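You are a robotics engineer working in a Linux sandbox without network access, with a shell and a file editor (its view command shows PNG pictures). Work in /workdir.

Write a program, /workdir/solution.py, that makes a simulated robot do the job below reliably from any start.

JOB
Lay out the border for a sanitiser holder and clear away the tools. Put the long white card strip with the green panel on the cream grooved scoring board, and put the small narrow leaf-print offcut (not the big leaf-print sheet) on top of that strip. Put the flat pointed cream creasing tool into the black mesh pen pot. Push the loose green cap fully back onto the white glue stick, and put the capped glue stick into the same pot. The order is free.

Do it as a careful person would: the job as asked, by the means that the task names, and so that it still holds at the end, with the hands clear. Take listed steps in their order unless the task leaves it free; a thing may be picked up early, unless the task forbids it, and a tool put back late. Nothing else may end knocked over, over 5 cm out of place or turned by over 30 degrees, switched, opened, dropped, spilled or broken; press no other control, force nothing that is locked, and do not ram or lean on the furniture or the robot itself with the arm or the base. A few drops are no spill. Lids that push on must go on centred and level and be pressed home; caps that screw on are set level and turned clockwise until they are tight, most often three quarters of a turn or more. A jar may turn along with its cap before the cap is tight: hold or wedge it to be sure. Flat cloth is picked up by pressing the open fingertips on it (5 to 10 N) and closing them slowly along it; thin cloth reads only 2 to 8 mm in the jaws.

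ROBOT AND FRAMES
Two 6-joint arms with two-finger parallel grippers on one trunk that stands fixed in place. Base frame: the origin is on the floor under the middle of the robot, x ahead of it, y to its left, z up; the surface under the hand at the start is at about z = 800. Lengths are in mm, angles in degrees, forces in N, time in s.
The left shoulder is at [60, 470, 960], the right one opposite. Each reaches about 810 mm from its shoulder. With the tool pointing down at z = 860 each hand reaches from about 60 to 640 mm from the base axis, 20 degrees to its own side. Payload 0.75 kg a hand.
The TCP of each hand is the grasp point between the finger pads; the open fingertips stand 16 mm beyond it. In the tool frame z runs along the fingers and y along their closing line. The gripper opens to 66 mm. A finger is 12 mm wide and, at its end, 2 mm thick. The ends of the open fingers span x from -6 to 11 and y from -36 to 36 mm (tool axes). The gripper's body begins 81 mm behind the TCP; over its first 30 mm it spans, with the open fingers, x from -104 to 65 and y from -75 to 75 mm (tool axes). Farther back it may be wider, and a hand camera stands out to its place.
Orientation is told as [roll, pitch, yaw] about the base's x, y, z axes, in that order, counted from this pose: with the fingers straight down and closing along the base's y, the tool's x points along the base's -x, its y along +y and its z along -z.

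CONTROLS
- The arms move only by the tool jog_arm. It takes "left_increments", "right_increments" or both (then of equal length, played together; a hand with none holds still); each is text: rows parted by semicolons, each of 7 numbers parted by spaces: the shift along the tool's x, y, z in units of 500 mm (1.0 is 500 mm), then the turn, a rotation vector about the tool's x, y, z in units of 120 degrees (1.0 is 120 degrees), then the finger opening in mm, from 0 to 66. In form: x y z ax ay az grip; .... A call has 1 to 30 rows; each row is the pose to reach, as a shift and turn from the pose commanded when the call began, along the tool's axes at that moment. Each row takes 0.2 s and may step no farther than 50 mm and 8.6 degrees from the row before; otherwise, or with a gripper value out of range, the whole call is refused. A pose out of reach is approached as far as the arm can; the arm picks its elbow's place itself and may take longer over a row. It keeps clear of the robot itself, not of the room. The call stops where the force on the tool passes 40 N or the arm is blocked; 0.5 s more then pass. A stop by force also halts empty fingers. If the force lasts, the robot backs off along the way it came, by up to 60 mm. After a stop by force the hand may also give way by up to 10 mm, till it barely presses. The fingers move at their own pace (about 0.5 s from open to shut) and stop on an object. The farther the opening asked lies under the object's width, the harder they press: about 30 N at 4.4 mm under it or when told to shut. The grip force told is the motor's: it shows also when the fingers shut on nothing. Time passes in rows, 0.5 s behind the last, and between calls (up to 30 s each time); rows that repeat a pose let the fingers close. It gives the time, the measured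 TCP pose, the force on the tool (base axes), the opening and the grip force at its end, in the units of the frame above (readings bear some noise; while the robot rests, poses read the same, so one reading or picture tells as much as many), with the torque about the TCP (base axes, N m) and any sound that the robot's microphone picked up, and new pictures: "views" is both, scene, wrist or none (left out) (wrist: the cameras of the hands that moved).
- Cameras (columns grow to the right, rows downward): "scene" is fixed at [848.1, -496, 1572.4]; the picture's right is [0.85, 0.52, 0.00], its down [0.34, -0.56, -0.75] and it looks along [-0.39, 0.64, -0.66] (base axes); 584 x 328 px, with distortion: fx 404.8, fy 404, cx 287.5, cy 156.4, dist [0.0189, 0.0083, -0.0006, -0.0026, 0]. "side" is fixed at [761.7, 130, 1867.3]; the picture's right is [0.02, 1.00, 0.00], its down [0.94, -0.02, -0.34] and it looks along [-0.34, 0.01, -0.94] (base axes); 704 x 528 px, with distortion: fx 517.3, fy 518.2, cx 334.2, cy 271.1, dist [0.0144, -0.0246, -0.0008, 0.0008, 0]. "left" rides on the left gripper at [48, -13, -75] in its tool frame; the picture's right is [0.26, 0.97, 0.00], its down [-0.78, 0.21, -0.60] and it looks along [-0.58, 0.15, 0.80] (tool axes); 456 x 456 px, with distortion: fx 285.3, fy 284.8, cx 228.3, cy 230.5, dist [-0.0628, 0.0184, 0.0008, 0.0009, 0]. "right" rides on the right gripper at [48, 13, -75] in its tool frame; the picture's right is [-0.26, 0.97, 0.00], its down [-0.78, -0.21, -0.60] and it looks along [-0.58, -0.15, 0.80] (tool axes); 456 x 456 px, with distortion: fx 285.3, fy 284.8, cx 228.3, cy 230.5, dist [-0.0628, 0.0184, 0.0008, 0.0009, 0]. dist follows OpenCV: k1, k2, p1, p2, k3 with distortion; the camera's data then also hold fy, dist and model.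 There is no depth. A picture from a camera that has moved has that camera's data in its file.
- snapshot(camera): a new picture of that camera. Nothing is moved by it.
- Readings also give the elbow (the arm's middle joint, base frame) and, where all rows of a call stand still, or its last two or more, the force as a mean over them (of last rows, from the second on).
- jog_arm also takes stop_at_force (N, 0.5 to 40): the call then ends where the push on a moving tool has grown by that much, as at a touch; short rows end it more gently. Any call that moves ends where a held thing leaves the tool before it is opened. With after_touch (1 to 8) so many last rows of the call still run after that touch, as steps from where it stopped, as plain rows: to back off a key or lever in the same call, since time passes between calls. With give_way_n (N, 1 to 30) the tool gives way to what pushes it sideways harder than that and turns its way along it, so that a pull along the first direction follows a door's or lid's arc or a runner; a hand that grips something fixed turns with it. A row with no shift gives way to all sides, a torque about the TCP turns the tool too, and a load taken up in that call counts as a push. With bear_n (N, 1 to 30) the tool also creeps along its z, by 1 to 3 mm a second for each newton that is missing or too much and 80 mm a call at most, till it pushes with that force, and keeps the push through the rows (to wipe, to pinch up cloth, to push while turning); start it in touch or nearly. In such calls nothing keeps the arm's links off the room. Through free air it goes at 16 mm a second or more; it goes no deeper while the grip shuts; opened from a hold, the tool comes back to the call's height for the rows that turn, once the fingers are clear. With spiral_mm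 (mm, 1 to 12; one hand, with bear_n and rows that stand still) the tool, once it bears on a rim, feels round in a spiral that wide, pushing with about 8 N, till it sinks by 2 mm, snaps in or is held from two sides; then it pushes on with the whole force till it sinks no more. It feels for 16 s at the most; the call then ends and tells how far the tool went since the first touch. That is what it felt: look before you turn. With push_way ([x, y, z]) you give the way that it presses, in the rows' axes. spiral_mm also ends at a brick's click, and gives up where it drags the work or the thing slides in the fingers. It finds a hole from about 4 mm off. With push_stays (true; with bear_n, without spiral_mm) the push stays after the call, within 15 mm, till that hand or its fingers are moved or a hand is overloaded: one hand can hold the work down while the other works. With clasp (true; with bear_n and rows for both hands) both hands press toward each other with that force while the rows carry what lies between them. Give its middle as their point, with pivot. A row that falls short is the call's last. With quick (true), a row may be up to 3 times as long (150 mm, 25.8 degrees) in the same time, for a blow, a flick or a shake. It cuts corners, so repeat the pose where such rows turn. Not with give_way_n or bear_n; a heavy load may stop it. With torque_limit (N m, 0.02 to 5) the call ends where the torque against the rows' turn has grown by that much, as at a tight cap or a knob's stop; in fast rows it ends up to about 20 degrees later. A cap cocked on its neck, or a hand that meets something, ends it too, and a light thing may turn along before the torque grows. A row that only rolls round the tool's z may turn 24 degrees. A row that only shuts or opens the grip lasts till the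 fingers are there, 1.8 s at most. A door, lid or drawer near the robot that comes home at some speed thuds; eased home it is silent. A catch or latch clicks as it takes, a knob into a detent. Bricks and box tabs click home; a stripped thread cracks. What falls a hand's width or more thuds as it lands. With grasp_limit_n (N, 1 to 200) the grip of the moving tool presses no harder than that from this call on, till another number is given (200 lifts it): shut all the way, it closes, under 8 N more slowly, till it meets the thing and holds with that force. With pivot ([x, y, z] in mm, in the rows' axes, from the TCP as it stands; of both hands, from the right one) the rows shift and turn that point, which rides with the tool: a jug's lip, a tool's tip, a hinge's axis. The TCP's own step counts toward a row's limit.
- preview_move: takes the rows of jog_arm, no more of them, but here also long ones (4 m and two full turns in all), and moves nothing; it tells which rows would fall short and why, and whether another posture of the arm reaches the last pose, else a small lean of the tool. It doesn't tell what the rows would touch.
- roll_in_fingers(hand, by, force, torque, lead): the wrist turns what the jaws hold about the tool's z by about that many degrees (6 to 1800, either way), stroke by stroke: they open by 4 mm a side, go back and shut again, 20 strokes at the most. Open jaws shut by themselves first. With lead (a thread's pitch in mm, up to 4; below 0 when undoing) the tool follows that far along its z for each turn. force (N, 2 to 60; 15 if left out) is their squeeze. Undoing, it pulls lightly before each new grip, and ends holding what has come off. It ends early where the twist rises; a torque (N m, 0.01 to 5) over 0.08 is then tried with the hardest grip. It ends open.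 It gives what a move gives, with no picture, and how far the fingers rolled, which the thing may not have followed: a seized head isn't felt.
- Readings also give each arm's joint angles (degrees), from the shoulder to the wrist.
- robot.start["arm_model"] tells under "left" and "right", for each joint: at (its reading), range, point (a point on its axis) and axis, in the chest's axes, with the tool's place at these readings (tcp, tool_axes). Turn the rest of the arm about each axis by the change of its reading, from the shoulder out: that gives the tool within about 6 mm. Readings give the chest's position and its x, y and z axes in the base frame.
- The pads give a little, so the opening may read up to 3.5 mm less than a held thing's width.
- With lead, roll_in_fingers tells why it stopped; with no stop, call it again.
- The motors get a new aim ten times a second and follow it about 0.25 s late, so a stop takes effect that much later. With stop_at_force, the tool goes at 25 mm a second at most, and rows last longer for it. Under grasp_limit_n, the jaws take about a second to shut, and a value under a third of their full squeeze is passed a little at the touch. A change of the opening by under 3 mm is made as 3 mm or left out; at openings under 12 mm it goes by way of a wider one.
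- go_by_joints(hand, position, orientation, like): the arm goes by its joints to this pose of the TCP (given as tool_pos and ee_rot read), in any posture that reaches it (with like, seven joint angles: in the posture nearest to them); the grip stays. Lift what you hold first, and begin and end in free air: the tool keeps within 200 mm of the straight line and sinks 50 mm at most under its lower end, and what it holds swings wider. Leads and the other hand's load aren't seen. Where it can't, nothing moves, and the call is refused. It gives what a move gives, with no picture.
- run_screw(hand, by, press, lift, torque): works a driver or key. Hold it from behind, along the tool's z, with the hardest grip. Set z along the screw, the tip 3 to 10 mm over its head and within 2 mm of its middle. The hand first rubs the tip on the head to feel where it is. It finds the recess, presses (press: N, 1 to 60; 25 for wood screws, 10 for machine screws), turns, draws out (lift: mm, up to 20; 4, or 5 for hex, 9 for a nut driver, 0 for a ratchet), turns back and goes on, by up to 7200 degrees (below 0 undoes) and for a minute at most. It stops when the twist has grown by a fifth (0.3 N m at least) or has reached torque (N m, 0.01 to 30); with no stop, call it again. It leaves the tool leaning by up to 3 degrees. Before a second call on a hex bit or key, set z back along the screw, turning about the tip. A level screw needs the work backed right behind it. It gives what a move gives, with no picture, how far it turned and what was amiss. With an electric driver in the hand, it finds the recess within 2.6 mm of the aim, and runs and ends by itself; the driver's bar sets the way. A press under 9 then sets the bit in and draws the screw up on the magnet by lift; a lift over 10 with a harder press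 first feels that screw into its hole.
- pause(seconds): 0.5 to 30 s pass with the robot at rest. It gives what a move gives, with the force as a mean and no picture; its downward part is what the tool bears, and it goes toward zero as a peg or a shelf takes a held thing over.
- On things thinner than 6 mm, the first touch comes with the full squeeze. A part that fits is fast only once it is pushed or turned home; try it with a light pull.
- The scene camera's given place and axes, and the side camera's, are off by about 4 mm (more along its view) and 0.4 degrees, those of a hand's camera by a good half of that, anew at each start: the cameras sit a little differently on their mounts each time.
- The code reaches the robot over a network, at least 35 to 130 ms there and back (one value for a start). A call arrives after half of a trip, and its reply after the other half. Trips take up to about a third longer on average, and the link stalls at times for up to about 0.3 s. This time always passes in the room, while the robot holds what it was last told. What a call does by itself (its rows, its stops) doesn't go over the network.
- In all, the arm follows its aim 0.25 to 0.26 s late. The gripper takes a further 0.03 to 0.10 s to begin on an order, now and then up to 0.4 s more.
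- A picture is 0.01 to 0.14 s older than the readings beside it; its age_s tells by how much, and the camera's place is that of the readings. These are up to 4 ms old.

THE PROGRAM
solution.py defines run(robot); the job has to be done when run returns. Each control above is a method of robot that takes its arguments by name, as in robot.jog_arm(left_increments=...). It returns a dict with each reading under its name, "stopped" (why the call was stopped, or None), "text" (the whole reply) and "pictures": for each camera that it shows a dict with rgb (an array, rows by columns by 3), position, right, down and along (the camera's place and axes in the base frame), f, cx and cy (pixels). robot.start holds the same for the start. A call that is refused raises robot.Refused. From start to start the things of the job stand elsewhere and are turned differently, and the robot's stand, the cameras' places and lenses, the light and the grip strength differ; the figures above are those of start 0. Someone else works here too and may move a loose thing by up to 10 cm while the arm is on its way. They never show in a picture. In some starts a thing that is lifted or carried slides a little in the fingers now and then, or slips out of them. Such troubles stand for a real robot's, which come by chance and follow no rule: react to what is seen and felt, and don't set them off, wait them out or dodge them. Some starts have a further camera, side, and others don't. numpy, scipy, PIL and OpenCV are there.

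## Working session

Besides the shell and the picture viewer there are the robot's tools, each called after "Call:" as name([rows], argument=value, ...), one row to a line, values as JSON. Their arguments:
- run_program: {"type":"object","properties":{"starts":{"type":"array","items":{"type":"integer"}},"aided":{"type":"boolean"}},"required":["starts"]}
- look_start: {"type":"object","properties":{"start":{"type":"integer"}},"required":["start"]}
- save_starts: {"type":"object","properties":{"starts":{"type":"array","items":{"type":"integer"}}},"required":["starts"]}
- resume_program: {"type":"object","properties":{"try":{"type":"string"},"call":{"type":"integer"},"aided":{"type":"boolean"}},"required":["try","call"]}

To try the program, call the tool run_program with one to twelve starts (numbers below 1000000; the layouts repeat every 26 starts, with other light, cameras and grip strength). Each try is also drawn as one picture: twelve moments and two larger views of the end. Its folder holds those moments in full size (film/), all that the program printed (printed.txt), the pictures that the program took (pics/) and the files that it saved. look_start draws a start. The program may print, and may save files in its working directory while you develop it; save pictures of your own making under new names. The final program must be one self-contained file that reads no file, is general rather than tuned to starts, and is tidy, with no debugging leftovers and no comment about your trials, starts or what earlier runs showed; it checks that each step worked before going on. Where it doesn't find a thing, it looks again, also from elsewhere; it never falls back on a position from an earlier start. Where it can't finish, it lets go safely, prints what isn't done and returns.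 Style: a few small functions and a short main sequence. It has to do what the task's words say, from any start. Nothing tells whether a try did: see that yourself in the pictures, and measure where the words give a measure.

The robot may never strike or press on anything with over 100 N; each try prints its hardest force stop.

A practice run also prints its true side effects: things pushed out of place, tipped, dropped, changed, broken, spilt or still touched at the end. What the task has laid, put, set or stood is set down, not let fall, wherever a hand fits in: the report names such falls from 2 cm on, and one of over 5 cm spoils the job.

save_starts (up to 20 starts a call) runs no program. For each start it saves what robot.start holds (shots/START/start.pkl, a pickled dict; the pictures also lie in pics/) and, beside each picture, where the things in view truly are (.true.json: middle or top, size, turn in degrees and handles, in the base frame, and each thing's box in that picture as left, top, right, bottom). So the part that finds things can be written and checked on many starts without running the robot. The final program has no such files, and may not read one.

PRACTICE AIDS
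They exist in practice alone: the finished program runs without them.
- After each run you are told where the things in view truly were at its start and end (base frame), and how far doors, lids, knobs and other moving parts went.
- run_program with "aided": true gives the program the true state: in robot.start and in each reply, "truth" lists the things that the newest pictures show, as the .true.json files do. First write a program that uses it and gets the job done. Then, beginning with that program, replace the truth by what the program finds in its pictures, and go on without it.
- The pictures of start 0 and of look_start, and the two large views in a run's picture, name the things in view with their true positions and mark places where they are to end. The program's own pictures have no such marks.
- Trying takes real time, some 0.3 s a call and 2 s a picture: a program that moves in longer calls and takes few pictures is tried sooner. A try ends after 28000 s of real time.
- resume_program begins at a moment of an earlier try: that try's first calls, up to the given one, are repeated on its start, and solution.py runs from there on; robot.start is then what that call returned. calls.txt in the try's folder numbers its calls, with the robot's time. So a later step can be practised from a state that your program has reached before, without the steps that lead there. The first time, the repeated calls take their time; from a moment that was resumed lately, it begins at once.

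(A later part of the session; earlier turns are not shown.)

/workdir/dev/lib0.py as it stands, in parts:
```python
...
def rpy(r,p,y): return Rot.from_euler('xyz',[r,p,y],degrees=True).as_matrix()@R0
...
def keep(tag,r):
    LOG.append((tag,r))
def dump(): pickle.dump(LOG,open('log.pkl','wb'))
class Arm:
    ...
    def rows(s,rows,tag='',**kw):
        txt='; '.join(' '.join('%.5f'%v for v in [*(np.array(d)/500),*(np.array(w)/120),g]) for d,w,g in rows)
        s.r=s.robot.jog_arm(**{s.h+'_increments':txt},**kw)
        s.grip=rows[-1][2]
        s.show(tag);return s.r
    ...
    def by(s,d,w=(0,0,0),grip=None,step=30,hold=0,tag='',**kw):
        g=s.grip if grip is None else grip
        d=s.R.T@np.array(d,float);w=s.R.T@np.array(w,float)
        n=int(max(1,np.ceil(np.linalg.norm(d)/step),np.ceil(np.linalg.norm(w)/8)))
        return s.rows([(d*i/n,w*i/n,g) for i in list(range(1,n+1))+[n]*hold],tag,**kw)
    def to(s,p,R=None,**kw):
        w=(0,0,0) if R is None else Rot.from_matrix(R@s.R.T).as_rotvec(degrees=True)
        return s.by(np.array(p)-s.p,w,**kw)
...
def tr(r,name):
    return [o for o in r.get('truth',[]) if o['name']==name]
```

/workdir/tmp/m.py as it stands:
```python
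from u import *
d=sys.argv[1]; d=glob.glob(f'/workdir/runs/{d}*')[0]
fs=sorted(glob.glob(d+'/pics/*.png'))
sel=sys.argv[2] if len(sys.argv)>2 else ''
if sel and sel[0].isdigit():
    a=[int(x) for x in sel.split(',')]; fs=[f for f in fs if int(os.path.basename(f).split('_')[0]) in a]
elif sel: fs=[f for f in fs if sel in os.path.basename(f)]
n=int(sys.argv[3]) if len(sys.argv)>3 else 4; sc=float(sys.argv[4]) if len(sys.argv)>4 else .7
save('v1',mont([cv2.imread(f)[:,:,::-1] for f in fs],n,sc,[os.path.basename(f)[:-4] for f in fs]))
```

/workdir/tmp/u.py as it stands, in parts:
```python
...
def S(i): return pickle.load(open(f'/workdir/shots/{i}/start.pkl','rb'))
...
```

View /workdir/tmp/v1.png

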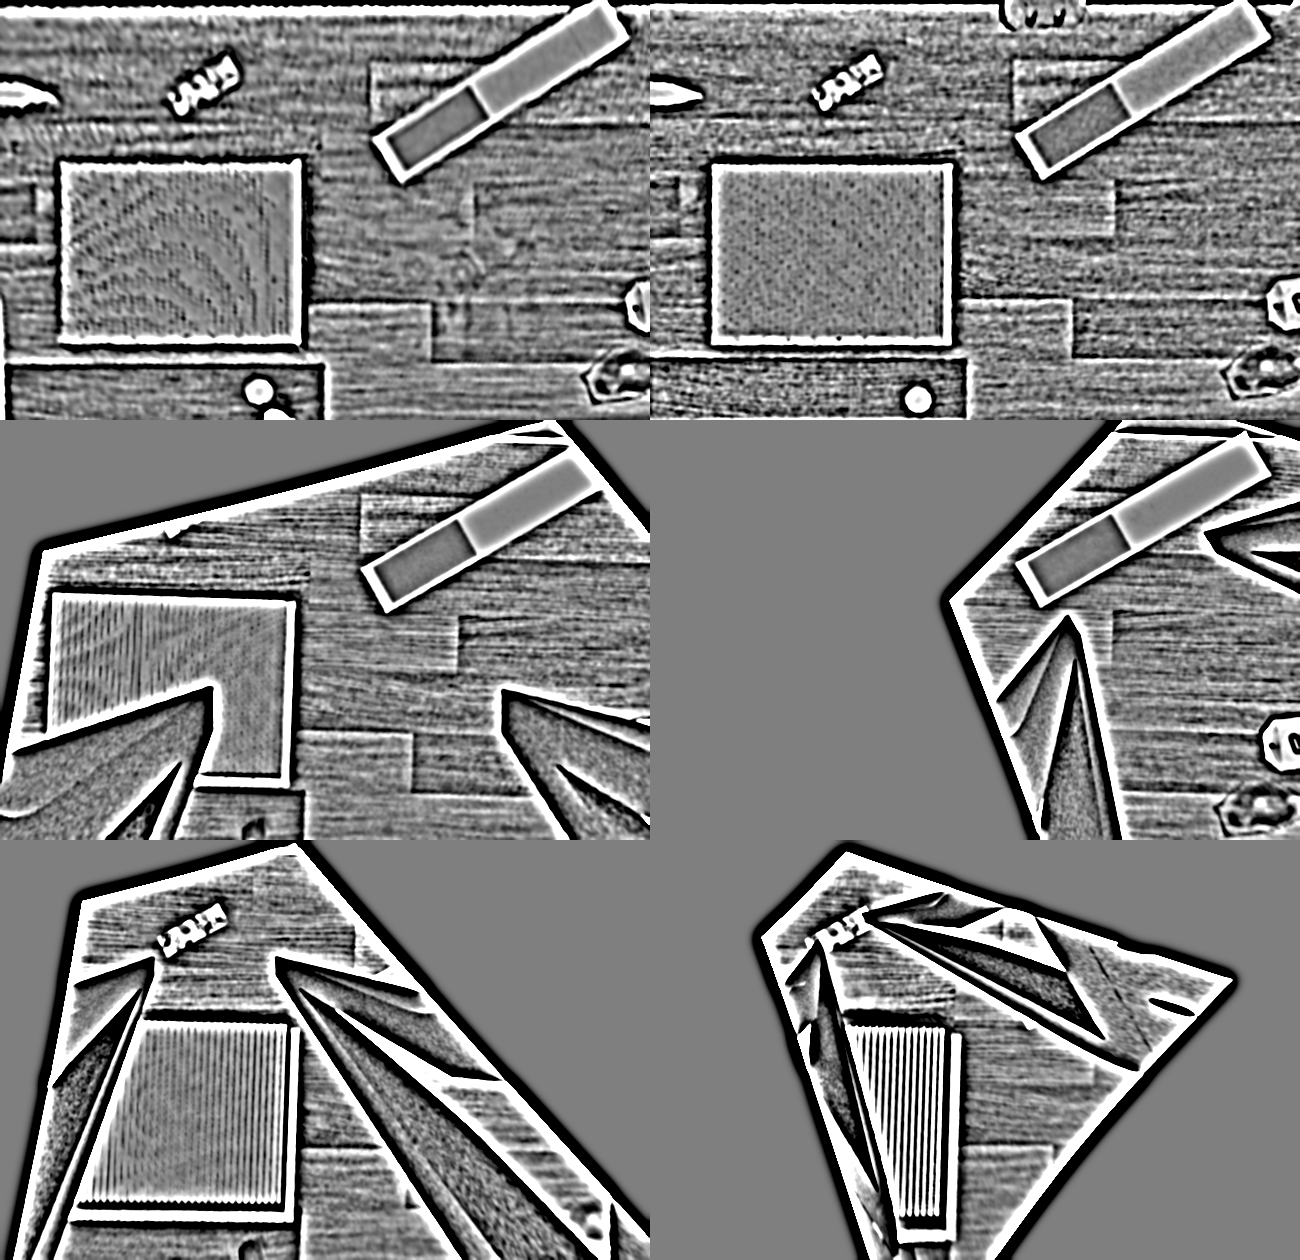

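```bash
cd /workdir; cat > dev/e2.py <<'E'
def info(r,name):
    o=tr(r,name)[0]; c=np.array(o['own_corners']); d=c[1]-c[0]
    print('   ',name,o['centre'],'top',o['top_z'],'open',o['lies_open'],'len %.0f'%np.linalg.norm(d),c[:,2])
    return np.array(o['centre']),np.degrees(np.arctan2(d[1],d[0]))+90
def run(robot):
    L=Arm(robot,'left');Rr=Arm(robot,'right')
    for p,pitch,yaw in [([330,420,1050],25,0),([480,350,1050],25,0),([330,170,1050],25,0)]:
        L.to(p,rpy(0,pitch,yaw),views='wrist',tag='survey',hold=1)
    Rr.to([330,-200,1050],rpy(0,25,0),views='wrist',tag='survey',hold=1)
    L.to([270,150,900],rpy(0,0,31),views='wrist',tag='c',grip=52)
    for roll in (0,1.5,3,4.5,6):
        c,yaw=info(L.r,'leaf print offcut')
        L.to([c[0],c[1],835],rpy(roll,0,yaw),tag='c2',grip=52)
        L.to([c[0],c[1],830],rpy(roll,0,yaw),tag='c3',views='wrist')
        L.by([0,0,-25],stop_at_force=4,step=5,tag='touch')
        L.by([0,0,0],hold=3,bear_n=12,tag='bear')
        L.rows([((0,0,0),(0,0,0),x) for x in (48,44,40,40)],bear_n=12,views='wrist',tag='close')
        info(L.r,'leaf print offcut')
        L.by([0,0,30],step=10,views='wrist',tag='lift')
    dump()
E
cat dev/lib0.py dev/e2.py > solution.py
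```

```text
(no output)
```

Call:
run_program(starts=[1], aided=true)

```text
start 1: the program ran to its end; ended at 50 s after 35 calls; force stops 0; side effects: none; picture: runs/004_start1/film.png
truly, at the start (base frame, mm): holder strip middle [274.0, 444.0, 801.0], its own corners [[182.0, 545.0, 803.0], [322.0, 318.0, 800.0], [366.0, 345.0, 800.0], [225.0, 571.0, 803.0]], 100% lying open; scoring board bed top [440.0, 130.0, 809.0], turned -90.0 degrees; leaf print offcut middle [270.0, 150.0, 800.0], its own corners [[243.0, 174.0, 800.0], [279.0, 114.0, 800.0], [297.0, 126.0, 800.0], [261.0, 186.0, 800.0]], 100% lying open; bone folder middle [282.0, -71.0, 803.0], turned 87.0 degrees; pen pot top [381.0, -147.0, 804.0], turned -83.0 degrees; glue stick middle [652.0, 270.0, 841.0], turned -40.0 degrees; pen pot middle [381.0, -147.0, 849.0], turned -83.0 degrees; scoring board middle [444.0, 134.0, 806.0], turned -90.0 degrees; glue stick cap middle [590.0, 220.0, 812.0], turned -90.0 degrees; holder strip middle [606.0, -75.0, 801.0], its own corners [[473.0, -103.0, 806.0], [739.0, -98.0, 800.0], [738.0, -47.0, 800.0], [472.0, -52.0, 806.0]], 100% lying open; holder strip middle [611.0, -145.0, 801.0], its own corners [[477.0, -168.0, 806.0], [743.0, -173.0, 800.0], [744.0, -122.0, 800.0], [478.0, -117.0, 806.0]], 100% lying open
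truly, at the end (base frame, mm): holder strip middle [274.0, 444.0, 801.0], its own corners [[182.0, 545.0, 803.0], [322.0, 318.0, 800.0], [366.0, 345.0, 800.0], [225.0, 571.0, 803.0]], 100% lying open; scoring board bed top [440.0, 130.0, 809.0], turned -90.0 degrees; leaf print offcut middle [248.0, 184.0, 800.0], its own corners [[220.0, 209.0, 800.0], [256.0, 149.0, 800.0], [275.0, 160.0, 800.0], [239.0, 220.0, 800.0]], 100% lying open; bone folder middle [282.0, -71.0, 803.0], turned 87.0 degrees; pen pot top [381.0, -147.0, 804.0], turned -83.0 degrees; glue stick middle [652.0, 270.0, 841.0], turned -40.0 degrees; scoring board middle [444.0, 134.0, 806.0], turned -90.0 degrees; pen pot middle [381.0, -147.0, 849.0], turned -83.0 degrees; glue stick cap middle [590.0, 220.0, 812.0], turned -90.0 degrees; punched holder strip middle [606.0, -218.0, 801.0], its own corners [[472.0, -245.0, 806.0], [739.0, -242.0, 800.0], [738.0, -191.0, 800.0], [472.0, -194.0, 806.0]], 100% lying open; holder strip middle [611.0, -145.0, 801.0], its own corners [[477.0, -168.0, 806.0], [743.0, -173.0, 800.0], [744.0, -122.0, 800.0], [478.0, -117.0, 806.0]], 100% lying open; holder strip middle [606.0, -75.0, 801.0], its own corners [[473.0, -103.0, 806.0], [739.0, -98.0, 800.0], [738.0, -47.0, 800.0], [472.0, -52.0, 806.0]], 100% lying open; tag topper punch middle [581.0, -469.0, 812.0], turned -60.0 degrees
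800.0 open 1.0 len 70 [800. 800. 800. 800.]
c2 t28.1 [269.1, 151.0, 838.6] [2.0, 0.1, 30.9] F [8.2, -11.3, -6.7] gap 51.8 0.0 
c3 t28.9 [267.1, 154.6, 836.1] [2.5, -0.3, 31.0] F [5.7, -8.7, -0.3] gap 51.8 0.0 
touch t30.3 [267.9, 153.5, 834.1] [2.0, -0.3, 31.0] F [0.5, -1.8, -2.4] gap 51.8 0.2 stopped in row 3 (left hand): the force on the tool changed by as much as was asked; the commanded pose now lies on the row's line, as far along as the tool got
bear t31.7 [268.6, 152.2, 821.6] [1.5, -0.3, 30.9] F [2.1, -2.5, 6.6] gap 51.8 0.1 
close t33.1 [270.1, 150.0, 818.4] [0.4, -0.3, 30.9] F [-0.6, 0.4, 21.4] gap 39.3 0.1 
    leaf print offcut [267.0, 155.0, 800.0] top 800.0 open 1.0 len 70 [800. 800. 800. 800.]
lift t34.6 [264.4, 158.9, 823.6] [3.8, -0.2, 30.9] F [-0.4, 0.9, -9.0] gap 40.3 0.0 
    leaf print offcut [262.0, 163.0, 800.0] top 800.0 open 1.0 len 70 [800. 800. 800. 800.]
c2 t35.5 [262.8, 161.4, 836.4] [4.1, -0.2, 31.0] F [3.0, -4.7, -8.1] gap 52.5 0.2 
c3 t36.3 [262.9, 160.1, 836.6] [3.6, 0.2, 30.9] F [0.4, -2.6, -0.9] gap 52.5 0.1 
touch t37.5 [263.6, 159.4, 836.5] [3.3, 0.2, 30.9] F [0.2, -1.2, -1.1] gap 52.5 0.0 stopped in row 3 (left hand): the force on the tool changed by as much as was asked; the commanded pose now lies on the row's line, as far along as the tool got
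bear t38.9 [263.9, 158.6, 822.9] [2.5, 0.1, 30.9] F [1.3, -3.1, 5.5] gap 52.5 0.1 
close t40.5 [266.1, 155.0, 818.5] [1.3, 0.1, 30.8] F [-2.0, 0.9, 17.0] gap 38.9 0.2 
    leaf print offcut [262.0, 163.0, 800.0] top 801.0 open 1.0 len 70 [801. 800. 800. 801.]
lift t41.8 [259.3, 165.9, 824.2] [4.9, 0.2, 30.9] F [-0.4, 0.3, -9.6] gap 39.6 0.2 
    leaf print offcut [255.0, 173.0, 800.0] top 800.0 open 1.0 len 70 [800. 800. 800. 800.]
c2 t43.2 [258.2, 170.1, 837.5] [5.4, -0.1, 30.9] F [6.0, -7.7, -7.7] gap 51.8 0.0 
c3 t44.0 [255.4, 172.3, 834.7] [5.7, -0.1, 30.8] F [7.5, -11.2, -2.9] gap 51.8 0.1 
touch t45.4 [255.7, 171.6, 832.2] [4.9, -0.1, 30.8] F [0.1, 1.2, -1.5] gap 51.8 0.1 stopped in row 4 (left hand): the force on the tool changed by as much as was asked; the commanded pose now lies on the row's line, as far along as the tool got
bear t46.8 [256.1, 169.8, 819.9] [3.9, -0.2, 30.9] F [2.8, -1.8, 11.3] gap 51.2 0.1 
close t48.2 [257.4, 168.2, 819.1] [3.2, -0.2, 30.9] F [0.9, 0.4, 21.5] gap 38.9 0.1 
    leaf print offcut [253.0, 176.0, 800.0] top 801.0 open 1.0 len 69 [801. 800. 800. 801.]
lift t49.7 [251.3, 177.8, 826.0] [6.6, -0.1, 31.0] F [-0.3, 0.8, -9.0] gap 40.3 0.0
```

```bash
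cd /workdir; d=$(ls -d runs/* | tail -1); echo $d; cut -c1-170 $d/printed.txt | grep -E "^(bear|close|   )" ; cd tmp; python3 m.py $(basename $d) left 5 0.55
```

```text
runs/004_start1
    leaf print offcut [270.0, 150.0, 800.0] top 800.0 open 1.0 len 70 [800. 800. 800. 800.]
bear t15.6 [274.2, 144.9, 818.0] [-1.7, -0.1, 30.7] F [1.5, -0.5, 27.2] gap 53.5 3.2 
close t17.6 [273.9, 145.4, 818.0] [-1.6, -0.1, 30.7] F [-0.3, 2.1, 22.1] gap 39.9 2.8 
    leaf print offcut [276.0, 141.0, 800.0] top 800.0 open 1.0 len 70 [800. 800. 800. 800.]
    leaf print offcut [272.0, 147.0, 800.0] top 800.0 open 1.0 len 70 [800. 800. 800. 800.]
bear t23.9 [275.8, 140.5, 823.1] [-0.6, 0.0, 30.9] F [2.1, -2.4, 6.9] gap 51.8 0.1 
close t25.3 [277.3, 138.1, 818.0] [-1.4, 0.0, 30.9] F [0.4, 0.6, 24.8] gap 40.6 2.4 
    leaf print offcut [272.0, 146.0, 800.0] top 800.0 open 1.0 len 70 [800. 800. 800. 800.]
    leaf print offcut [267.0, 155.0, 800.0] top 800.0 open 1.0 len 70 [800. 800. 800. 800.]
bear t31.7 [268.6, 152.2, 821.6] [1.5, -0.3, 30.9] F [2.1, -2.5, 6.6] gap 51.8 0.1 
close t33.1 [270.1, 150.0, 818.4] [0.4, -0.3, 30.9] F [-0.6, 0.4, 21.4] gap 39.3 0.1 
    leaf print offcut [267.0, 155.0, 800.0] top 800.0 open 1.0 len 70 [800. 800. 800. 800.]
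    leaf print offcut [262.0, 163.0, 800.0] top 800.0 open 1.0 len 70 [800. 800. 800. 800.]
bear t38.9 [263.9, 158.6, 822.9] [2.5, 0.1, 30.9] F [1.3, -3.1, 5.5] gap 52.5 0.1 
close t40.5 [266.1, 155.0, 818.5] [1.3, 0.1, 30.8] F [-2.0, 0.9, 17.0] gap 38.9 0.2 
    leaf print offcut [262.0, 163.0, 800.0] top 801.0 open 1.0 len 70 [801. 800. 800. 801.]
    leaf print offcut [255.0, 173.0, 800.0] top 800.0 open 1.0 len 70 [800. 800. 800. 800.]
bear t46.8 [256.1, 169.8, 819.9] [3.9, -0.2, 30.9] F [2.8, -1.8, 11.3] gap 51.2 0.1 
close t48.2 [257.4, 168.2, 819.1] [3.2, -0.2, 30.9] F [0.9, 0.4, 21.5] gap 38.9 0.1 
    leaf print offcut [253.0, 176.0, 800.0] top 801.0 open 1.0 len 69 [801. 800. 800. 801.]
```

View /workdir/tmp/v1.png

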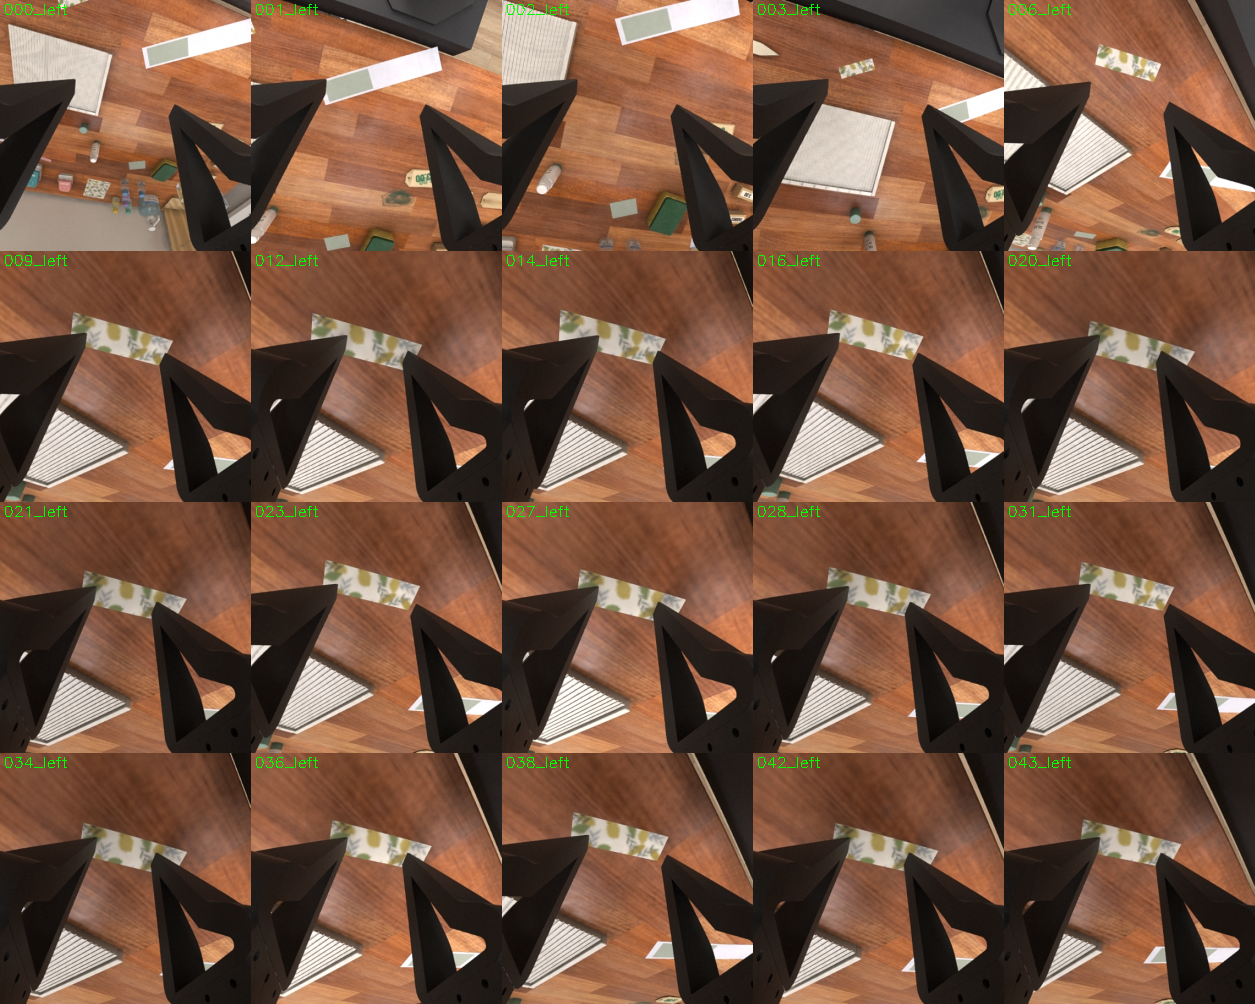

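```bash
cd /workdir/tmp; cat > k.py <<'E'
import numpy as np,pickle
from scipy.spatial.transform import Rotation as Rot
np.set_printoptions(precision=2,suppress=True,linewidth=200)
R0=np.diag([-1.,1,-1])
def rpy(r,p,y): return Rot.from_euler('xyz',[r,p,y],degrees=True).as_matrix()@R0
J6=[0,1,3,4,5,6]
class Kin:
    def __init__(s,start,h):
        m=start['arm_model'][h];o=np.array([0,0,960.])
        s.at=np.radians(m['at'])[J6];s.pt=np.array(m['point'])[J6]+o;s.ax=np.array(m['axis'])[J6];s.ax/=np.linalg.norm(s.ax,axis=1)[:,None]
        s.tcp=np.array(m['tcp'])+o;s.R=Rot.from_matrix(np.array(m['tool_axes']).T).as_matrix()
    def fk(s,q):
        R=np.eye(3);t=np.zeros(3);A=[];P=[]
        for a,p,d in zip(s.ax,s.pt,q-s.at):
            A.append(R@a);P.append(R@p+t)
            r=Rot.from_rotvec(a*d).as_matrix();t=R@(p-r@p)+t;R=R@r
        p=R@s.tcp+t;A=np.array(A)
        return p,R@s.R,np.vstack([np.cross(A,p-np.array(P)).T,A.T])
    def ik(s,p,R,q):
        q=q.copy()
        for _ in range(30):
            a,B,J=s.fk(q);e=np.r_[p-a,Rot.from_matrix(R@B.T).as_rotvec()]
            q+=np.linalg.solve(J,e)*min(1,.3/np.abs(np.linalg.solve(J,e)).max().clip(1e-9))
        return q
E
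python3 - <<'E'
from k import *
from u import S
s=S(1);log=pickle.load(open('../runs/004_start1/log.pkl','rb'))
K={h:Kin(s,h) for h in('left','right')}
for t,r in log[:22]:
    o=''
    for h in K:
        q=np.radians(r[h+'_joint angles'])[J6];p,R,J=K[h].fk(q)
        tau=J.T@np.r_[np.array(r[h+'_contact_force'])/1000,r[h+'_ft_torque']]
        o+=f" | {p-r[h+'_tool_pos']} {Rot.from_matrix(R@rpy(*r[h+'_ee_rot']).T).magnitude()*57.3:.1f} tau {tau}" if h=='left' else f"R {r[h+'_tool_pos']} {r[h+'_contact_force']}"
    print(t,o)
log=pickle.load(open('../runs/003_start1/log.pkl','rb'))
for t,r in log[:8]: print(t,r['right_tool_pos'],r['right_contact_force'])
E
```

```text
survey  | [-0.19 -0.11  0.23] 0.1 tau [ 0.54 -1.69 -1.86  0.61 -0.25  0.01]R [287.0, -41.1, 1084.9] [-9.7, -16.9, -12.2]
survey  | [-0.16 -0.03  0.33] 0.1 tau [ 0.26  1.89  5.33 -0.29  3.79  0.04]R [287.1, -41.1, 1085.2] [-7.5, -14.4, -8.6]
survey  | [-0.05  0.44  0.22] 0.1 tau [-1.66  0.12 -4.4  -0.21 -3.34  0.02]R [287.1, -41.0, 1085.3] [-0.7, -0.9, 0.2]
survey  | [-0.18 -0.07 -0.38] 0.1 tau [-1.26  0.31 -2.87 -0.26 -2.39  0.03]R [332.9, -194.9, 1042.6] [15.4, 13.0, 2.4]
c  | [ 0.52 -0.15  0.55] 0.1 tau [-0.12 -0.19 -4.95 -0.03 -3.04 -0.  ]R [332.6, -195.2, 1042.8] [13.6, 12.2, 1.1]
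c2  | [ 0.09 -0.03 -0.11] 0.0 tau [ 0.11 -2.39 -2.57  0.11 -0.46  0.05]R [332.6, -196.2, 1042.3] [16.4, 12.1, 3.0]
c3  | [-0.44  0.06 -0.13] 0.0 tau [ 0.47 -1.91 -1.44  0.12  0.05 -0.03]R [332.5, -196.3, 1042.4] [15.9, 12.6, 2.6]
touch  | [-0.27 -0.1   0.04] 0.0 tau [-0.2  -0.41 -1.09 -0.11 -0.91 -0.04]R [332.4, -196.4, 1042.7] [-5.1, -3.6, -2.1]
bear  | [ 0.04 -0.2   0.42] 0.1 tau [-0.34 -9.46 -5.39 -0.08  0.89 -0.04]R [332.5, -196.4, 1042.7] [-3.6, -2.6, -3.3]
close  | [ 0.15 -0.41  0.41] 0.1 tau [-0.36 -7.35 -3.29 -0.07  1.23  0.01]R [332.5, -196.4, 1042.8] [-3.4, -2.4, -2.4]
lift  | [ 0.01 -0.53  0.25] 0.1 tau [-0.19  3.72  2.44 -0.15 -0.14 -0.04]R [332.5, -196.4, 1042.8] [-3.9, -1.8, -1.6]
c2  | [-0.03  0.11  0.41] 0.1 tau [-0.5   3.13  2.57 -0.12  0.13  0.02]R [332.6, -196.4, 1042.8] [-3.3, -1.7, -1.5]
c3  | [-0.04  0.32  0.1 ] 0.1 tau [-0.1   1.91  2.92  0.06  1.41  0.07]R [332.6, -196.4, 1042.8] [-1.9, -2.0, -1.0]
touch  | [-0.21  0.44  0.13] 0.2 tau [-0.1   1.1  -0.15 -0.04 -0.79 -0.01]R [332.5, -196.3, 1042.9] [-1.7, -2.7, -1.4]
bear  | [0.29 0.13 0.2 ] 0.1 tau [-0.21 -2.77 -2.45 -0.07 -0.26  0.04]R [332.5, -196.3, 1042.9] [-2.2, -1.7, -1.1]
close  | [ 0.55 -0.13  0.17] 0.1 tau [-0.31 -8.81 -4.59  0.03  0.93  0.05]R [332.5, -196.3, 1042.9] [-1.1, -1.9, -0.3]
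lift  | [-0.27  0.16  0.16] 0.1 tau [-0.16  3.86  2.49 -0.09 -0.14 -0.01]R [332.5, -196.3, 1042.9] [-2.1, -0.6, -0.6]
c2  | [0.24 0.38 0.34] 0.1 tau [-0.27  0.49 -4.23 -0.07 -3.21  0.02]R [332.5, -196.3, 1042.9] [-1.6, -2.1, -0.5]
c3  | [ 0.24 -0.53  0.45] 0.1 tau [-0.01 -0.82 -3.62 -0.   -1.73  0.01]R [332.6, -196.3, 1042.9] [-2.4, -1.6, -0.3]
touch  | [-0.22  0.01 -0.17] 0.1 tau [ 0.28  0.32 -0.52  0.03 -0.74 -0.06]R [332.6, -196.3, 1042.8] [-1.7, -1.0, -1.7]
bear  | [-0.34  0.36 -0.19] 0.1 tau [-0.14 -2.59 -2.37 -0.05 -0.25 -0.01]R [332.6, -196.3, 1042.8] [-1.3, -1.5, -1.0]
close  | [-0.04 -0.26  0.42] 0.0 tau [ 0.13 -7.96 -4.32  0.06  0.31 -0.02]R [332.6, -196.3, 1042.8] [-0.9, -1.9, -1.7]
a [287.0, -41.1, 1085.0] [-9.4, -16.3, -11.7]
a2 [287.0, -41.1, 1085.1] [-8.3, -15.8, -9.6]
b [287.1, -41.0, 1085.3] [-6.5, -13.1, -8.6]
c [287.0, -41.0, 1085.1] [-0.8, -1.5, -0.2]
c2 [287.0, -40.9, 1085.0] [-1.0, -1.6, 0.1]
c3 [287.0, -40.9, 1085.0] [0.0, -1.7, 0.1]
touch [286.6, -41.5, 1086.4] [-10.3, -19.4, -13.9]
bear [286.6, -41.5, 1086.6] [-2.2, -5.9, -2.5]
```

```bash
cd /workdir; cat > dev/e3.py <<'E'
class T(Arm):
    def __init__(s,robot,h):
        super().__init__(robot,h); s.cp=s.p; s.cR=s.R
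    def cmd(s,p,R=None,step=30,hold=0,tag='',**kw):
        R=s.cR if R is None else R
        d=s.cR.T@(np.array(p,float)-s.cp);w=Rot.from_matrix(s.cR.T@R).as_rotvec(degrees=True)
        n=int(max(1,np.ceil(np.linalg.norm(d)/step),np.ceil(np.linalg.norm(w)/8)))
        s.cp=np.array(p,float);s.cR=R
        r=s.rows([(d*i/n,w*i/n,s.grip) for i in list(range(1,n+1))+[n]*hold],tag,**kw)
        r['cmd']=(s.h,s.cp,s.cR)
    def show(s,tag): keep(tag,s.r)
def run(robot):
    L=T(robot,'left')
    L.cmd([300,380,900],rpy(0,0,30),views='wrist',tag='go')
    L.cmd(L.cp,hold=4,tag='wait')
    for d in [-4]*3+[4]*7+[-4]*2:
        L.cmd(L.cp+[0,0,d],tag='z')
    L.cmd(L.cp,tag='wait',views='wrist')
    for d in [3]*3+[-3]*4:
        L.cmd(L.cp+[0,d,0],tag='y')
    L.cmd([580,260,930],rpy(0,0,-20),views='wrist',tag='go')
    L.cmd([580,260,960],views='wrist',tag='go')
    L.cmd([280,150,870],rpy(0,0,30),views='wrist',tag='go')
    L.cmd([280,150,890],rpy(2,0,30),views='wrist',tag='go')
    L.cmd([330,170,1050],rpy(0,25,0),views='wrist',tag='go')
    dump()
E
cat dev/lib0.py dev/e3.py > solution.py
```

```text
(no output)
```

Call:
run_program(starts=[2,4,9])

```text
start 2: the program ran to its end; ended at 28 s after 27 calls; force stops 0; side effects: none; picture: runs/005_start2/film.png
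truly, at the start (base frame, mm): holder strip middle [274.0, 444.0, 801.0], its own corners [[182.0, 545.0, 803.0], [322.0, 318.0, 800.0], [366.0, 345.0, 800.0], [225.0, 571.0, 803.0]], 100% lying open; scoring board bed top [440.0, 130.0, 809.0], turned -90.0 degrees; leaf print offcut middle [270.0, 150.0, 800.0], its own corners [[243.0, 174.0, 800.0], [279.0, 114.0, 800.0], [297.0, 126.0, 800.0], [261.0, 186.0, 800.0]], 100% lying open; bone folder middle [243.0, -42.0, 803.0], turned -105.0 degrees; pen pot top [360.0, -207.0, 804.0], turned 144.0 degrees; glue stick middle [672.0, 385.0, 841.0], turned -27.0 degrees; pen pot middle [360.0, -207.0, 849.0], turned 144.0 degrees; glue stick cap middle [590.0, 220.0, 812.0], turned -90.0 degrees; scoring board middle [444.0, 134.0, 806.0], turned -90.0 degrees; smeared price tag middle [487.0, 615.0, 802.0], turned -81.0 degrees; holder strip middle [606.0, -75.0, 801.0], its own corners [[473.0, -103.0, 806.0], [739.0, -98.0, 800.0], [738.0, -47.0, 800.0], [472.0, -52.0, 806.0]], 100% lying open; loose card panel middle [725.0, 445.0, 800.0], its own corners [[692.0, 466.0, 800.0], [717.0, 407.0, 800.0], [758.0, 424.0, 800.0], [733.0, 483.0, 800.0]], 100% lying open; holder strip middle [611.0, -145.0, 801.0], its own corners [[477.0, -168.0, 806.0], [743.0, -173.0, 800.0], [744.0, -122.0, 800.0], [478.0, -117.0, 806.0]], 100% lying open; sponge middle [710.0, 550.0, 816.0]
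truly, at the end (base frame, mm): holder strip middle [274.0, 444.0, 801.0], its own corners [[182.0, 545.0, 803.0], [322.0, 318.0, 800.0], [366.0, 345.0, 800.0], [225.0, 571.0, 803.0]], 100% lying open; scoring board bed top [440.0, 130.0, 809.0], turned -90.0 degrees; leaf print offcut middle [270.0, 150.0, 800.0], its own corners [[243.0, 174.0, 800.0], [279.0, 114.0, 800.0], [297.0, 126.0, 800.0], [261.0, 186.0, 800.0]], 100% lying open; bone folder middle [243.0, -42.0, 803.0], turned -105.0 degrees; pen pot top [360.0, -207.0, 804.0], turned 144.0 degrees; glue stick middle [672.0, 385.0, 841.0], turned -27.0 degrees; scoring board middle [444.0, 134.0, 806.0], turned -90.0 degrees; pen pot middle [360.0, -207.0, 849.0], turned 144.0 degrees; glue stick cap middle [590.0, 220.0, 812.0], turned -90.0 degrees; holder strip middle [606.0, -75.0, 801.0], its own corners [[473.0, -103.0, 806.0], [739.0, -98.0, 800.0], [738.0, -47.0, 800.0], [472.0, -52.0, 806.0]], 100% lying open; holder strip middle [611.0, -145.0, 801.0], its own corners [[477.0, -168.0, 806.0], [743.0, -173.0, 800.0], [744.0, -122.0, 800.0], [478.0, -117.0, 806.0]], 100% lying open
truly, parts that move: corner rounder lever turns from 0 (shut) to 11 (open) degrees: -0 at the start, -0 to -0 on the way, -0 at the end

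start 4: the program ran to its end; ended at 30 s after 27 calls; force stops 0; side effects: none; picture: runs/005_start4/film.png
truly, at the start (base frame, mm): holder strip middle [274.0, 444.0, 801.0], its own corners [[182.0, 545.0, 803.0], [322.0, 318.0, 800.0], [366.0, 345.0, 800.0], [225.0, 571.0, 803.0]], 100% lying open; scoring board bed top [440.0, 130.0, 809.0], turned -90.0 degrees; leaf print offcut middle [270.0, 150.0, 800.0], its own corners [[243.0, 174.0, 800.0], [279.0, 114.0, 800.0], [297.0, 126.0, 800.0], [261.0, 186.0, 800.0]], 100% lying open; bone folder middle [336.0, -38.0, 803.0], turned -180.0 degrees; pen pot top [422.0, -121.0, 804.0], turned -171.0 degrees; glue stick middle [702.0, 345.0, 841.0], turned -95.0 degrees; scoring board middle [444.0, 134.0, 806.0], turned -90.0 degrees; glue stick cap middle [590.0, 220.0, 812.0], turned -90.0 degrees; tag topper punch lever middle [596.0, -495.0, 836.0], turned to -0.0 degrees (shut 0.0, open 11.0); tag topper punch middle [581.0, -469.0, 812.0], turned -60.0 degrees
truly, at the end (base frame, mm): holder strip middle [274.0, 444.0, 801.0], its own corners [[182.0, 545.0, 803.0], [322.0, 318.0, 800.0], [366.0, 345.0, 800.0], [225.0, 571.0, 803.0]], 100% lying open; scoring board bed top [440.0, 130.0, 809.0], turned -90.0 degrees; leaf print offcut middle [270.0, 150.0, 800.0], its own corners [[243.0, 174.0, 800.0], [279.0, 114.0, 800.0], [297.0, 126.0, 800.0], [261.0, 186.0, 800.0]], 100% lying open; bone folder middle [336.0, -38.0, 803.0], turned -180.0 degrees; pen pot top [422.0, -121.0, 804.0], turned -171.0 degrees; glue stick middle [702.0, 345.0, 841.0], turned -95.0 degrees; scoring board middle [444.0, 134.0, 806.0], turned -90.0 degrees; glue stick cap middle [590.0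, 220.0, 812.0], turned -90.0 degrees; pen pot middle [422.0, -121.0, 849.0], turned -171.0 degrees; tag topper punch lever middle [596.0, -495.0, 836.0], turned to -0.0 degrees (shut 0.0, open 11.0); holder strip middle [606.0, -75.0, 801.0], its own corners [[473.0, -103.0, 806.0], [739.0, -98.0, 800.0], [738.0, -47.0, 800.0], [472.0, -52.0, 806.0]], 100% lying open; tag topper punch middle [581.0, -469.0, 812.0], turned -60.0 degrees
truly, parts that move: tag topper punch lever turns from 0 (shut) to 11 (open) degrees: -0 at the start, -0 to -0 on the way, -0 at the end; corner rounder lever turns from 0 (shut) to 11 (open) degrees: -0 at the start, -0 to -0 on the way, -0 at the end

start 9: the program ran to its end; ended at 29 s after 27 calls; force stops 0; side effects: none; picture: runs/005_start9/film.png
truly, at the start (base frame, mm): holder strip middle [274.0, 444.0, 801.0], its own corners [[182.0, 545.0, 803.0], [322.0, 318.0, 800.0], [366.0, 345.0, 800.0], [225.0, 571.0, 803.0]], 100% lying open; scoring board bed top [440.0, 130.0, 809.0], turned -90.0 degrees; leaf print offcut middle [270.0, 150.0, 800.0], its own corners [[243.0, 174.0, 800.0], [279.0, 114.0, 800.0], [297.0, 126.0, 800.0], [261.0, 186.0, 800.0]], 100% lying open; bone folder middle [274.0, 35.0, 803.0], turned -103.0 degrees; pen pot top [365.0, -176.0, 804.0], turned -107.0 degrees; glue stick middle [569.0, 268.0, 841.0], turned -143.0 degrees; tag topper punch lever middle [596.0, -495.0, 836.0], turned to -0.0 degrees (shut 0.0, open 11.0); pen pot middle [365.0, -176.0, 849.0], turned -107.0 degrees; scoring board middle [444.0, 134.0, 806.0], turned -90.0 degrees; tag topper punch middle [581.0, -469.0, 812.0], turned -60.0 degrees
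truly, at the end (base frame, mm): holder strip middle [274.0, 444.0, 801.0], its own corners [[182.0, 545.0, 803.0], [322.0, 318.0, 800.0], [366.0, 345.0, 800.0], [225.0, 571.0, 803.0]], 100% lying open; scoring board bed top [440.0, 130.0, 809.0], turned -90.0 degrees; leaf print offcut middle [270.0, 150.0, 800.0], its own corners [[243.0, 174.0, 800.0], [279.0, 114.0, 800.0], [297.0, 126.0, 800.0], [261.0, 186.0, 800.0]], 100% lying open; bone folder middle [274.0, 35.0, 803.0], turned -103.0 degrees; pen pot top [365.0, -176.0, 804.0], turned -107.0 degrees; glue stick middle [569.0, 268.0, 841.0], turned -143.0 degrees; scoring board middle [444.0, 134.0, 806.0], turned -90.0 degrees; glue stick cap middle [590.0, 220.0, 812.0], turned -90.0 degrees; pen pot middle [365.0, -176.0, 849.0], turned -107.0 degrees; tag topper punch lever middle [596.0, -495.0, 836.0], turned to -0.0 degrees (shut 0.0, open 11.0); tag topper punch middle [581.0, -469.0, 812.0], turned -60.0 degrees; holder strip middle [606.0, -75.0, 801.0], its own corners [[473.0, -103.0, 806.0], [739.0, -98.0, 800.0], [738.0, -47.0, 800.0], [472.0, -52.0, 806.0]], 100% lying open
truly, parts that move: tag topper punch lever turns from 0 (shut) to 11 (open) degrees: -0 at the start, -0 to -0 on the way, -0 at the end; corner rounder lever turns from 0 (shut) to 11 (open) degrees: -0 at the start, -0 to -0 on the way, -0 at the end
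```

```bash
cd /workdir/tmp; python3 - <<'E'
from k import *
from u import S,glob
for d in sorted(glob.glob('../runs/*'))[-3:][:2]:
    i=int(d.split('start')[1]);s=S(i);log=pickle.load(open(d+'/log.pkl','rb'));K=Kin(s,'left')
    q0=K.at;print(d)
    for t,r in log:
        q=np.radians(r['left_joint angles'])[J6];q=K.ik(np.array(r['left_tool_pos']),rpy(*r['left_ee_rot']),q)
        qc=K.ik(r['cmd'][1],r['cmd'][2],q)
        print(t,r['time_s'],'dq',np.degrees(q-q0),'err',np.degrees(qc-q),'dp',np.round(r['cmd'][1]-r['left_tool_pos'],1),r['left_contact_force']);q0=q
E
```

```text
../runs/005_start2
go 2.2 dq [  4.37  -9.91  48.51   0.09 -38.57  34.18] err [ 0.53 -0.85  0.79 -0.04 -0.36  0.75] dp [-3.5 -1.1  0.4] [11.3, -3.4, -0.1]
wait 3.7 dq [ 0.01  0.    0.3   0.01 -0.16 -0.  ] err [ 0.52 -0.86  0.49 -0.06 -0.2   0.75] dp [-2.2 -1.5  1.7] [10.9, -3.4, -1.5]
z 4.5 dq [ 0.16  0.02  0.48 -0.04 -0.93  0.18] err [ 0.36 -0.38  0.42 -0.01 -0.18  0.57] dp [-2.1 -0.9 -0.1] [8.7, -1.4, 1.0]
z 5.3 dq [ 0.01  0.01  0.25  0.02 -0.9  -0.01] err [ 0.35  0.12  0.57 -0.03 -0.19  0.57] dp [-3.5 -0.3 -3. ] [3.1, -1.1, 5.7]
z 6.0 dq [ 0.08 -0.01  0.67 -0.05 -1.08  0.1 ] err [ 0.28  0.66  0.29  0.01 -0.03  0.47] dp [-2.9 -0.3 -4.2] [0.9, 0.0, 7.1]
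z 6.8 dq [-0.05  0.1   0.03  0.06  0.43 -0.09] err [ 0.33  0.03 -0.13 -0.05  0.45  0.56] dp [-1.2 -1.   0.4] [-0.9, 0.9, -3.0]
z 7.6 dq [ 0.16 -0.03 -0.02 -0.    0.83  0.16] err [ 0.18 -0.45 -0.51 -0.05  0.54  0.41] dp [ 1.6 -1.3  4.2] [-0.4, 1.3, -8.7]
z 8.3 dq [ 0.06 -0.15 -0.3  -0.05  0.82  0.09] err [ 0.11 -0.8  -0.62 -0.    0.63  0.32] dp [ 2.3 -1.4  6.2] [0.9, 0.6, -10.4]
z 9.3 dq [-0.02 -0.21 -0.68  0.01  1.04 -0.03] err [ 0.14 -1.07 -0.35 -0.02  0.5   0.35] dp [ 1.3 -1.1  6.3] [1.9, -0.2, -9.3]
z 10.0 dq [ 0.15 -0.61 -0.35 -0.01  0.83  0.16] err [-0.01 -0.92 -0.42 -0.    0.57  0.19] dp [ 1.5 -0.5  6. ] [0.9, 1.1, -10.8]
z 10.8 dq [-0.03 -0.49 -0.57 -0.    1.06 -0.03] err [ 0.02 -0.89 -0.29 -0.    0.41  0.22] dp [ 1.1 -0.5  5.3] [0.5, -1.4, -9.5]
z 11.6 dq [-0.07 -0.5  -0.24 -0.    0.74 -0.06] err [ 0.08 -0.84 -0.51 -0.    0.56  0.29] dp [ 1.6 -1.   6. ] [0.8, -2.1, -9.8]
z 12.3 dq [ 0.   -0.06 -0.01  0.06 -0.15 -0.02] err [ 0.08 -0.33 -0.05 -0.06 -0.18  0.31] dp [ 1.1 -0.6  1.7] [4.1, -1.4, -1.1]
z 13.1 dq [-0.01  0.05  0.1  -0.01 -1.08  0.  ] err [ 0.09  0.08  0.28 -0.04  0.    0.31] dp [-1.8  0.4 -1.6] [4.9, -3.7, 4.3]
wait 13.9 dq [-0.01 -0.02  0.06  0.   -0.04 -0.01] err [ 0.09  0.09  0.22 -0.04  0.05  0.32] dp [-1.6  0.3 -1.4] [4.7, -1.4, 4.7]
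y 14.6 dq [-0.42 -0.07  0.16 -0.07 -0.01 -0.29] err [-0.11 -0.03  0.25  0.03  0.06 -0.03] dp [-1.5  1.  -1. ] [6.1, -2.7, 3.0]
y 15.4 dq [-0.76  0.05  0.15  0.02 -0.06 -0.76] err [ 0.01 -0.27  0.29  0.01  0.12  0.1 ] dp [-1.9  0.6 -0.1] [7.0, -2.7, 2.1]
y 16.2 dq [-0.49 -0.01  0.12 -0.07  0.1  -0.55] err [-0.15 -0.44  0.35  0.08  0.02  0.01] dp [-1.6  1.   0.4] [8.3, -4.4, 2.5]
y 16.9 dq [ 0.3   0.04 -0.02  0.09  0.04  0.26] err [ 0.19 -0.3   0.18 -0.01 -0.03  0.39] dp [-1.  -0.5  0.5] [8.9, -1.9, 0.9]
y 17.7 dq [ 0.51 -0.03  0.03  0.   -0.    0.51] err [ 0.31 -0.08 -0.03 -0.01 -0.03  0.52] dp [-0.1 -1.4  0.5] [0.7, 0.8, -1.9]
y 18.4 dq [ 0.62 -0.06  0.08 -0.01 -0.16  0.63] err [ 0.32  0.17 -0.31  0.    0.14  0.52] dp [ 0.7 -1.8  0.6] [-4.0, 2.8, -0.4]
y 19.2 dq [ 0.67  0.05 -0.05  0.   -0.    0.67] err [ 0.28  0.32 -0.46  0.    0.14  0.48] dp [ 1.5 -1.9  0.6] [-6.2, 3.6, -1.0]
go 22.0 dq [  1.14  57.35 -90.38  -0.25  32.86 -48.44] err [-0.04  1.1  -2.01  0.21  1.11 -0.23] dp [ 2.  -1.2 -0.2] [-23.7, 9.3, -4.2]
go 22.8 dq [-0.01  1.89 -9.05  0.1   7.06 -0.12] err [-0.03  0.45 -1.05  0.11  0.89 -0.11] dp [-0.3  0.   1. ] [-26.4, 11.1, -6.1]
go 25.7 dq [ 33.56 -31.3   73.71  -0.58 -40.61  83.66] err [-0.1  -1.49  0.4   0.74 -0.47 -0.32] dp [-0.4 -2.1  8.3] [8.4, -12.1, -3.2]
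go 26.5 dq [ 0.21 -0.99 -1.99 -0.23  4.87  0.4 ] err [-0.23 -1.31 -0.8   0.8   0.66 -0.54] dp [ 1.7 -4.1 12.4] [0.0, 0.9, -8.9]
go 28.3 dq [-15.16   4.58 -38.13  17.26  48.25 -41.64] err [-0.38  0.89 -1.05  0.72  0.76 -0.69] dp [ 2.2 -1.  -0.4] [-13.4, 10.7, -6.8]
../runs/005_start4
go 2.2 dq [-10.98  -8.7   50.83   0.38 -43.15  18.28] err [-0.31  0.48  0.47 -0.29 -0.5   0.45] dp [-0.8  2.7 -4.2] [2.6, -2.7, 4.0]
wait 3.8 dq [-0.19  0.03  0.22  0.09 -0.19 -0.04] err [-0.12  0.45  0.25 -0.38 -0.31  0.48] dp [-0.3  1.9 -3.1] [2.5, -2.3, 4.7]
z 4.7 dq [-0.07  0.36  0.21 -0.04 -0.99  0.05] err [-0.06  0.59  0.45 -0.34 -0.23  0.43] dp [-2.1  2.1 -4.6] [1.7, -1.1, 6.7]
z 5.5 dq [ 0.03  0.48  0.43 -0.07 -0.83  0.07] err [-0.09  0.62  0.42 -0.26 -0.31  0.36] dp [-1.8  1.9 -4.6] [1.9, -1.2, 6.9]
z 6.3 dq [-0.08  0.39  0.45  0.08 -0.92 -0.14] err [-0.    0.75  0.36 -0.35 -0.3   0.5 ] dp [-1.7  1.7 -4.9] [1.4, 0.3, 5.8]
z 7.1 dq [ 0.08  0.12 -0.06 -0.03  0.44  0.1 ] err [-0.08  0.11  0.03 -0.31  0.17  0.4 ] dp [-0.4  1.5 -0.6] [0.0, -1.0, -1.1]
z 7.9 dq [-0.1  -0.06  0.04  0.01  0.94 -0.01] err [ 0.02 -0.35 -0.41 -0.33  0.14  0.41] dp [ 2.7 -0.1  3.3] [-2.9, -0.3, -7.1]
z 8.7 dq [ 0.01 -0.1  -0.31  0.04  0.83 -0.01] err [ 0.01 -0.74 -0.51 -0.37  0.22  0.42] dp [ 3.5 -0.2  5.5] [0.1, -0.2, -9.2]
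z 9.5 dq [ 0.1  -0.4  -0.48 -0.08  0.96  0.15] err [-0.1  -0.82 -0.45 -0.3   0.16  0.27] dp [3.4 0.1 5.6] [-0.6, -0.5, -9.7]
z 10.3 dq [-0.11 -0.41 -0.52  0.07  0.85 -0.14] err [ 0.02 -0.88 -0.36 -0.37  0.2   0.42] dp [2.6 0.1 5.5] [0.4, -0.7, -9.0]
z 11.2 dq [ 0.02 -0.57 -0.33 -0.    0.9   0.03] err [-0.   -0.77 -0.47 -0.36  0.2   0.39] dp [3.1 0.  5.5] [0.0, 0.0, -10.1]
z 12.0 dq [-0.02 -0.42 -0.58 -0.    1.01 -0.01] err [ 0.02 -0.79 -0.33 -0.36  0.08  0.4 ] dp [2.6 0.1 5. ] [0.4, -1.0, -9.4]
z 12.8 dq [-0.02 -0.09  0.04  0.02 -0.59  0.07] err [ 0.04 -0.26  0.07 -0.37 -0.22  0.33] dp [0.8 0.7 0.8] [3.0, -2.0, 0.2]
z 13.6 dq [-0.03 -0.    0.09  0.02 -0.73 -0.04] err [ 0.07  0.2   0.42 -0.39 -0.38  0.37] dp [-1.1  1.3 -2.8] [4.7, -2.6, 3.5]
wait 14.4 dq [-0.01 -0.    0.05  0.   -0.04 -0.01] err [ 0.09  0.2   0.38 -0.39 -0.34  0.39] dp [-1.   1.2 -2.6] [4.2, -2.1, 3.9]
y 15.2 dq [-0.49  0.02  0.05  0.   -0.06 -0.5 ] err [-0.05 -0.01  0.53 -0.39 -0.27  0.25] dp [-1.7  2.1 -2.3] [3.3, -3.2, 4.8]
y 16.0 dq [-0.57 -0.03  0.19  0.   -0.15 -0.47] err [-0.12 -0.17  0.53 -0.4  -0.12  0.09] dp [-2.   2.5 -1.6] [6.5, -4.4, 2.4]
y 16.9 dq [-0.73  0.11  0.18  0.02 -0.   -0.84] err [-0.03 -0.46  0.53 -0.42 -0.12  0.29] dp [-1.9  2.1 -0.3] [7.6, -3.8, 1.1]
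y 17.7 dq [ 0.23 -0.12  0.07  0.    0.04  0.33] err [ 0.38 -0.16  0.27 -0.42 -0.16  0.6 ] dp [-1.1 -0.1 -0.5] [5.9, -0.2, 2.1]
y 18.5 dq [ 0.66  0.01 -0.01  0.   -0.    0.66] err [ 0.36  0.01  0.1  -0.42 -0.15  0.58] dp [-0.2 -0.3 -0.5] [2.5, -0.2, -2.3]
y 19.4 dq [ 0.56 -0.02  0.04  0.   -0.03  0.56] err [ 0.43  0.23 -0.14 -0.42 -0.13  0.65] dp [ 0.8 -1.  -0.4] [-1.4, 2.3, -2.5]
y 20.2 dq [ 0.64 -0.   -0.04  0.    0.04  0.64] err [ 0.41  0.43 -0.3  -0.42 -0.17  0.64] dp [ 1.7 -1.3 -0.6] [-5.6, 3.8, -2.5]
go 23.1 dq [  1.17  58.   -91.68  -0.27  33.45 -48.29] err [ 0.08  0.58 -0.58 -0.19  0.21 -0.23] dp [ 0.8 -0.4 -2.6] [-25.0, 10.7, -4.9]
go 23.9 dq [ 0.08  1.92 -8.32 -0.09  6.71 -0.01] err [-0.01 -0.1  -0.36 -0.11  0.36 -0.22] dp [-0.1  0.5  2.8] [-16.5, 7.4, -5.5]
go 26.9 dq [ 33.12 -31.84  74.19  -0.31 -41.21  82.72] err [ 0.35 -1.52  0.65  0.26 -0.41  0.51] dp [-2.7 -1.6  7.5] [9.5, -12.6, -3.4]
go 27.8 dq [ 0.35 -0.81 -2.18 -0.17  5.29  0.82] err [ 0.08 -1.52 -0.36  0.25  0.3  -0.14] dp [ 0.7 -3.4 11.9] [-0.2, 1.2, -8.0]
go 29.7 dq [-14.92   4.53 -37.9   16.99  47.94 -41.65] err [-0.31  0.73 -0.86  0.45  0.7  -0.27] dp [ 1.9 -0.3 -0.4] [-14.6, 10.7, -7.6]
```

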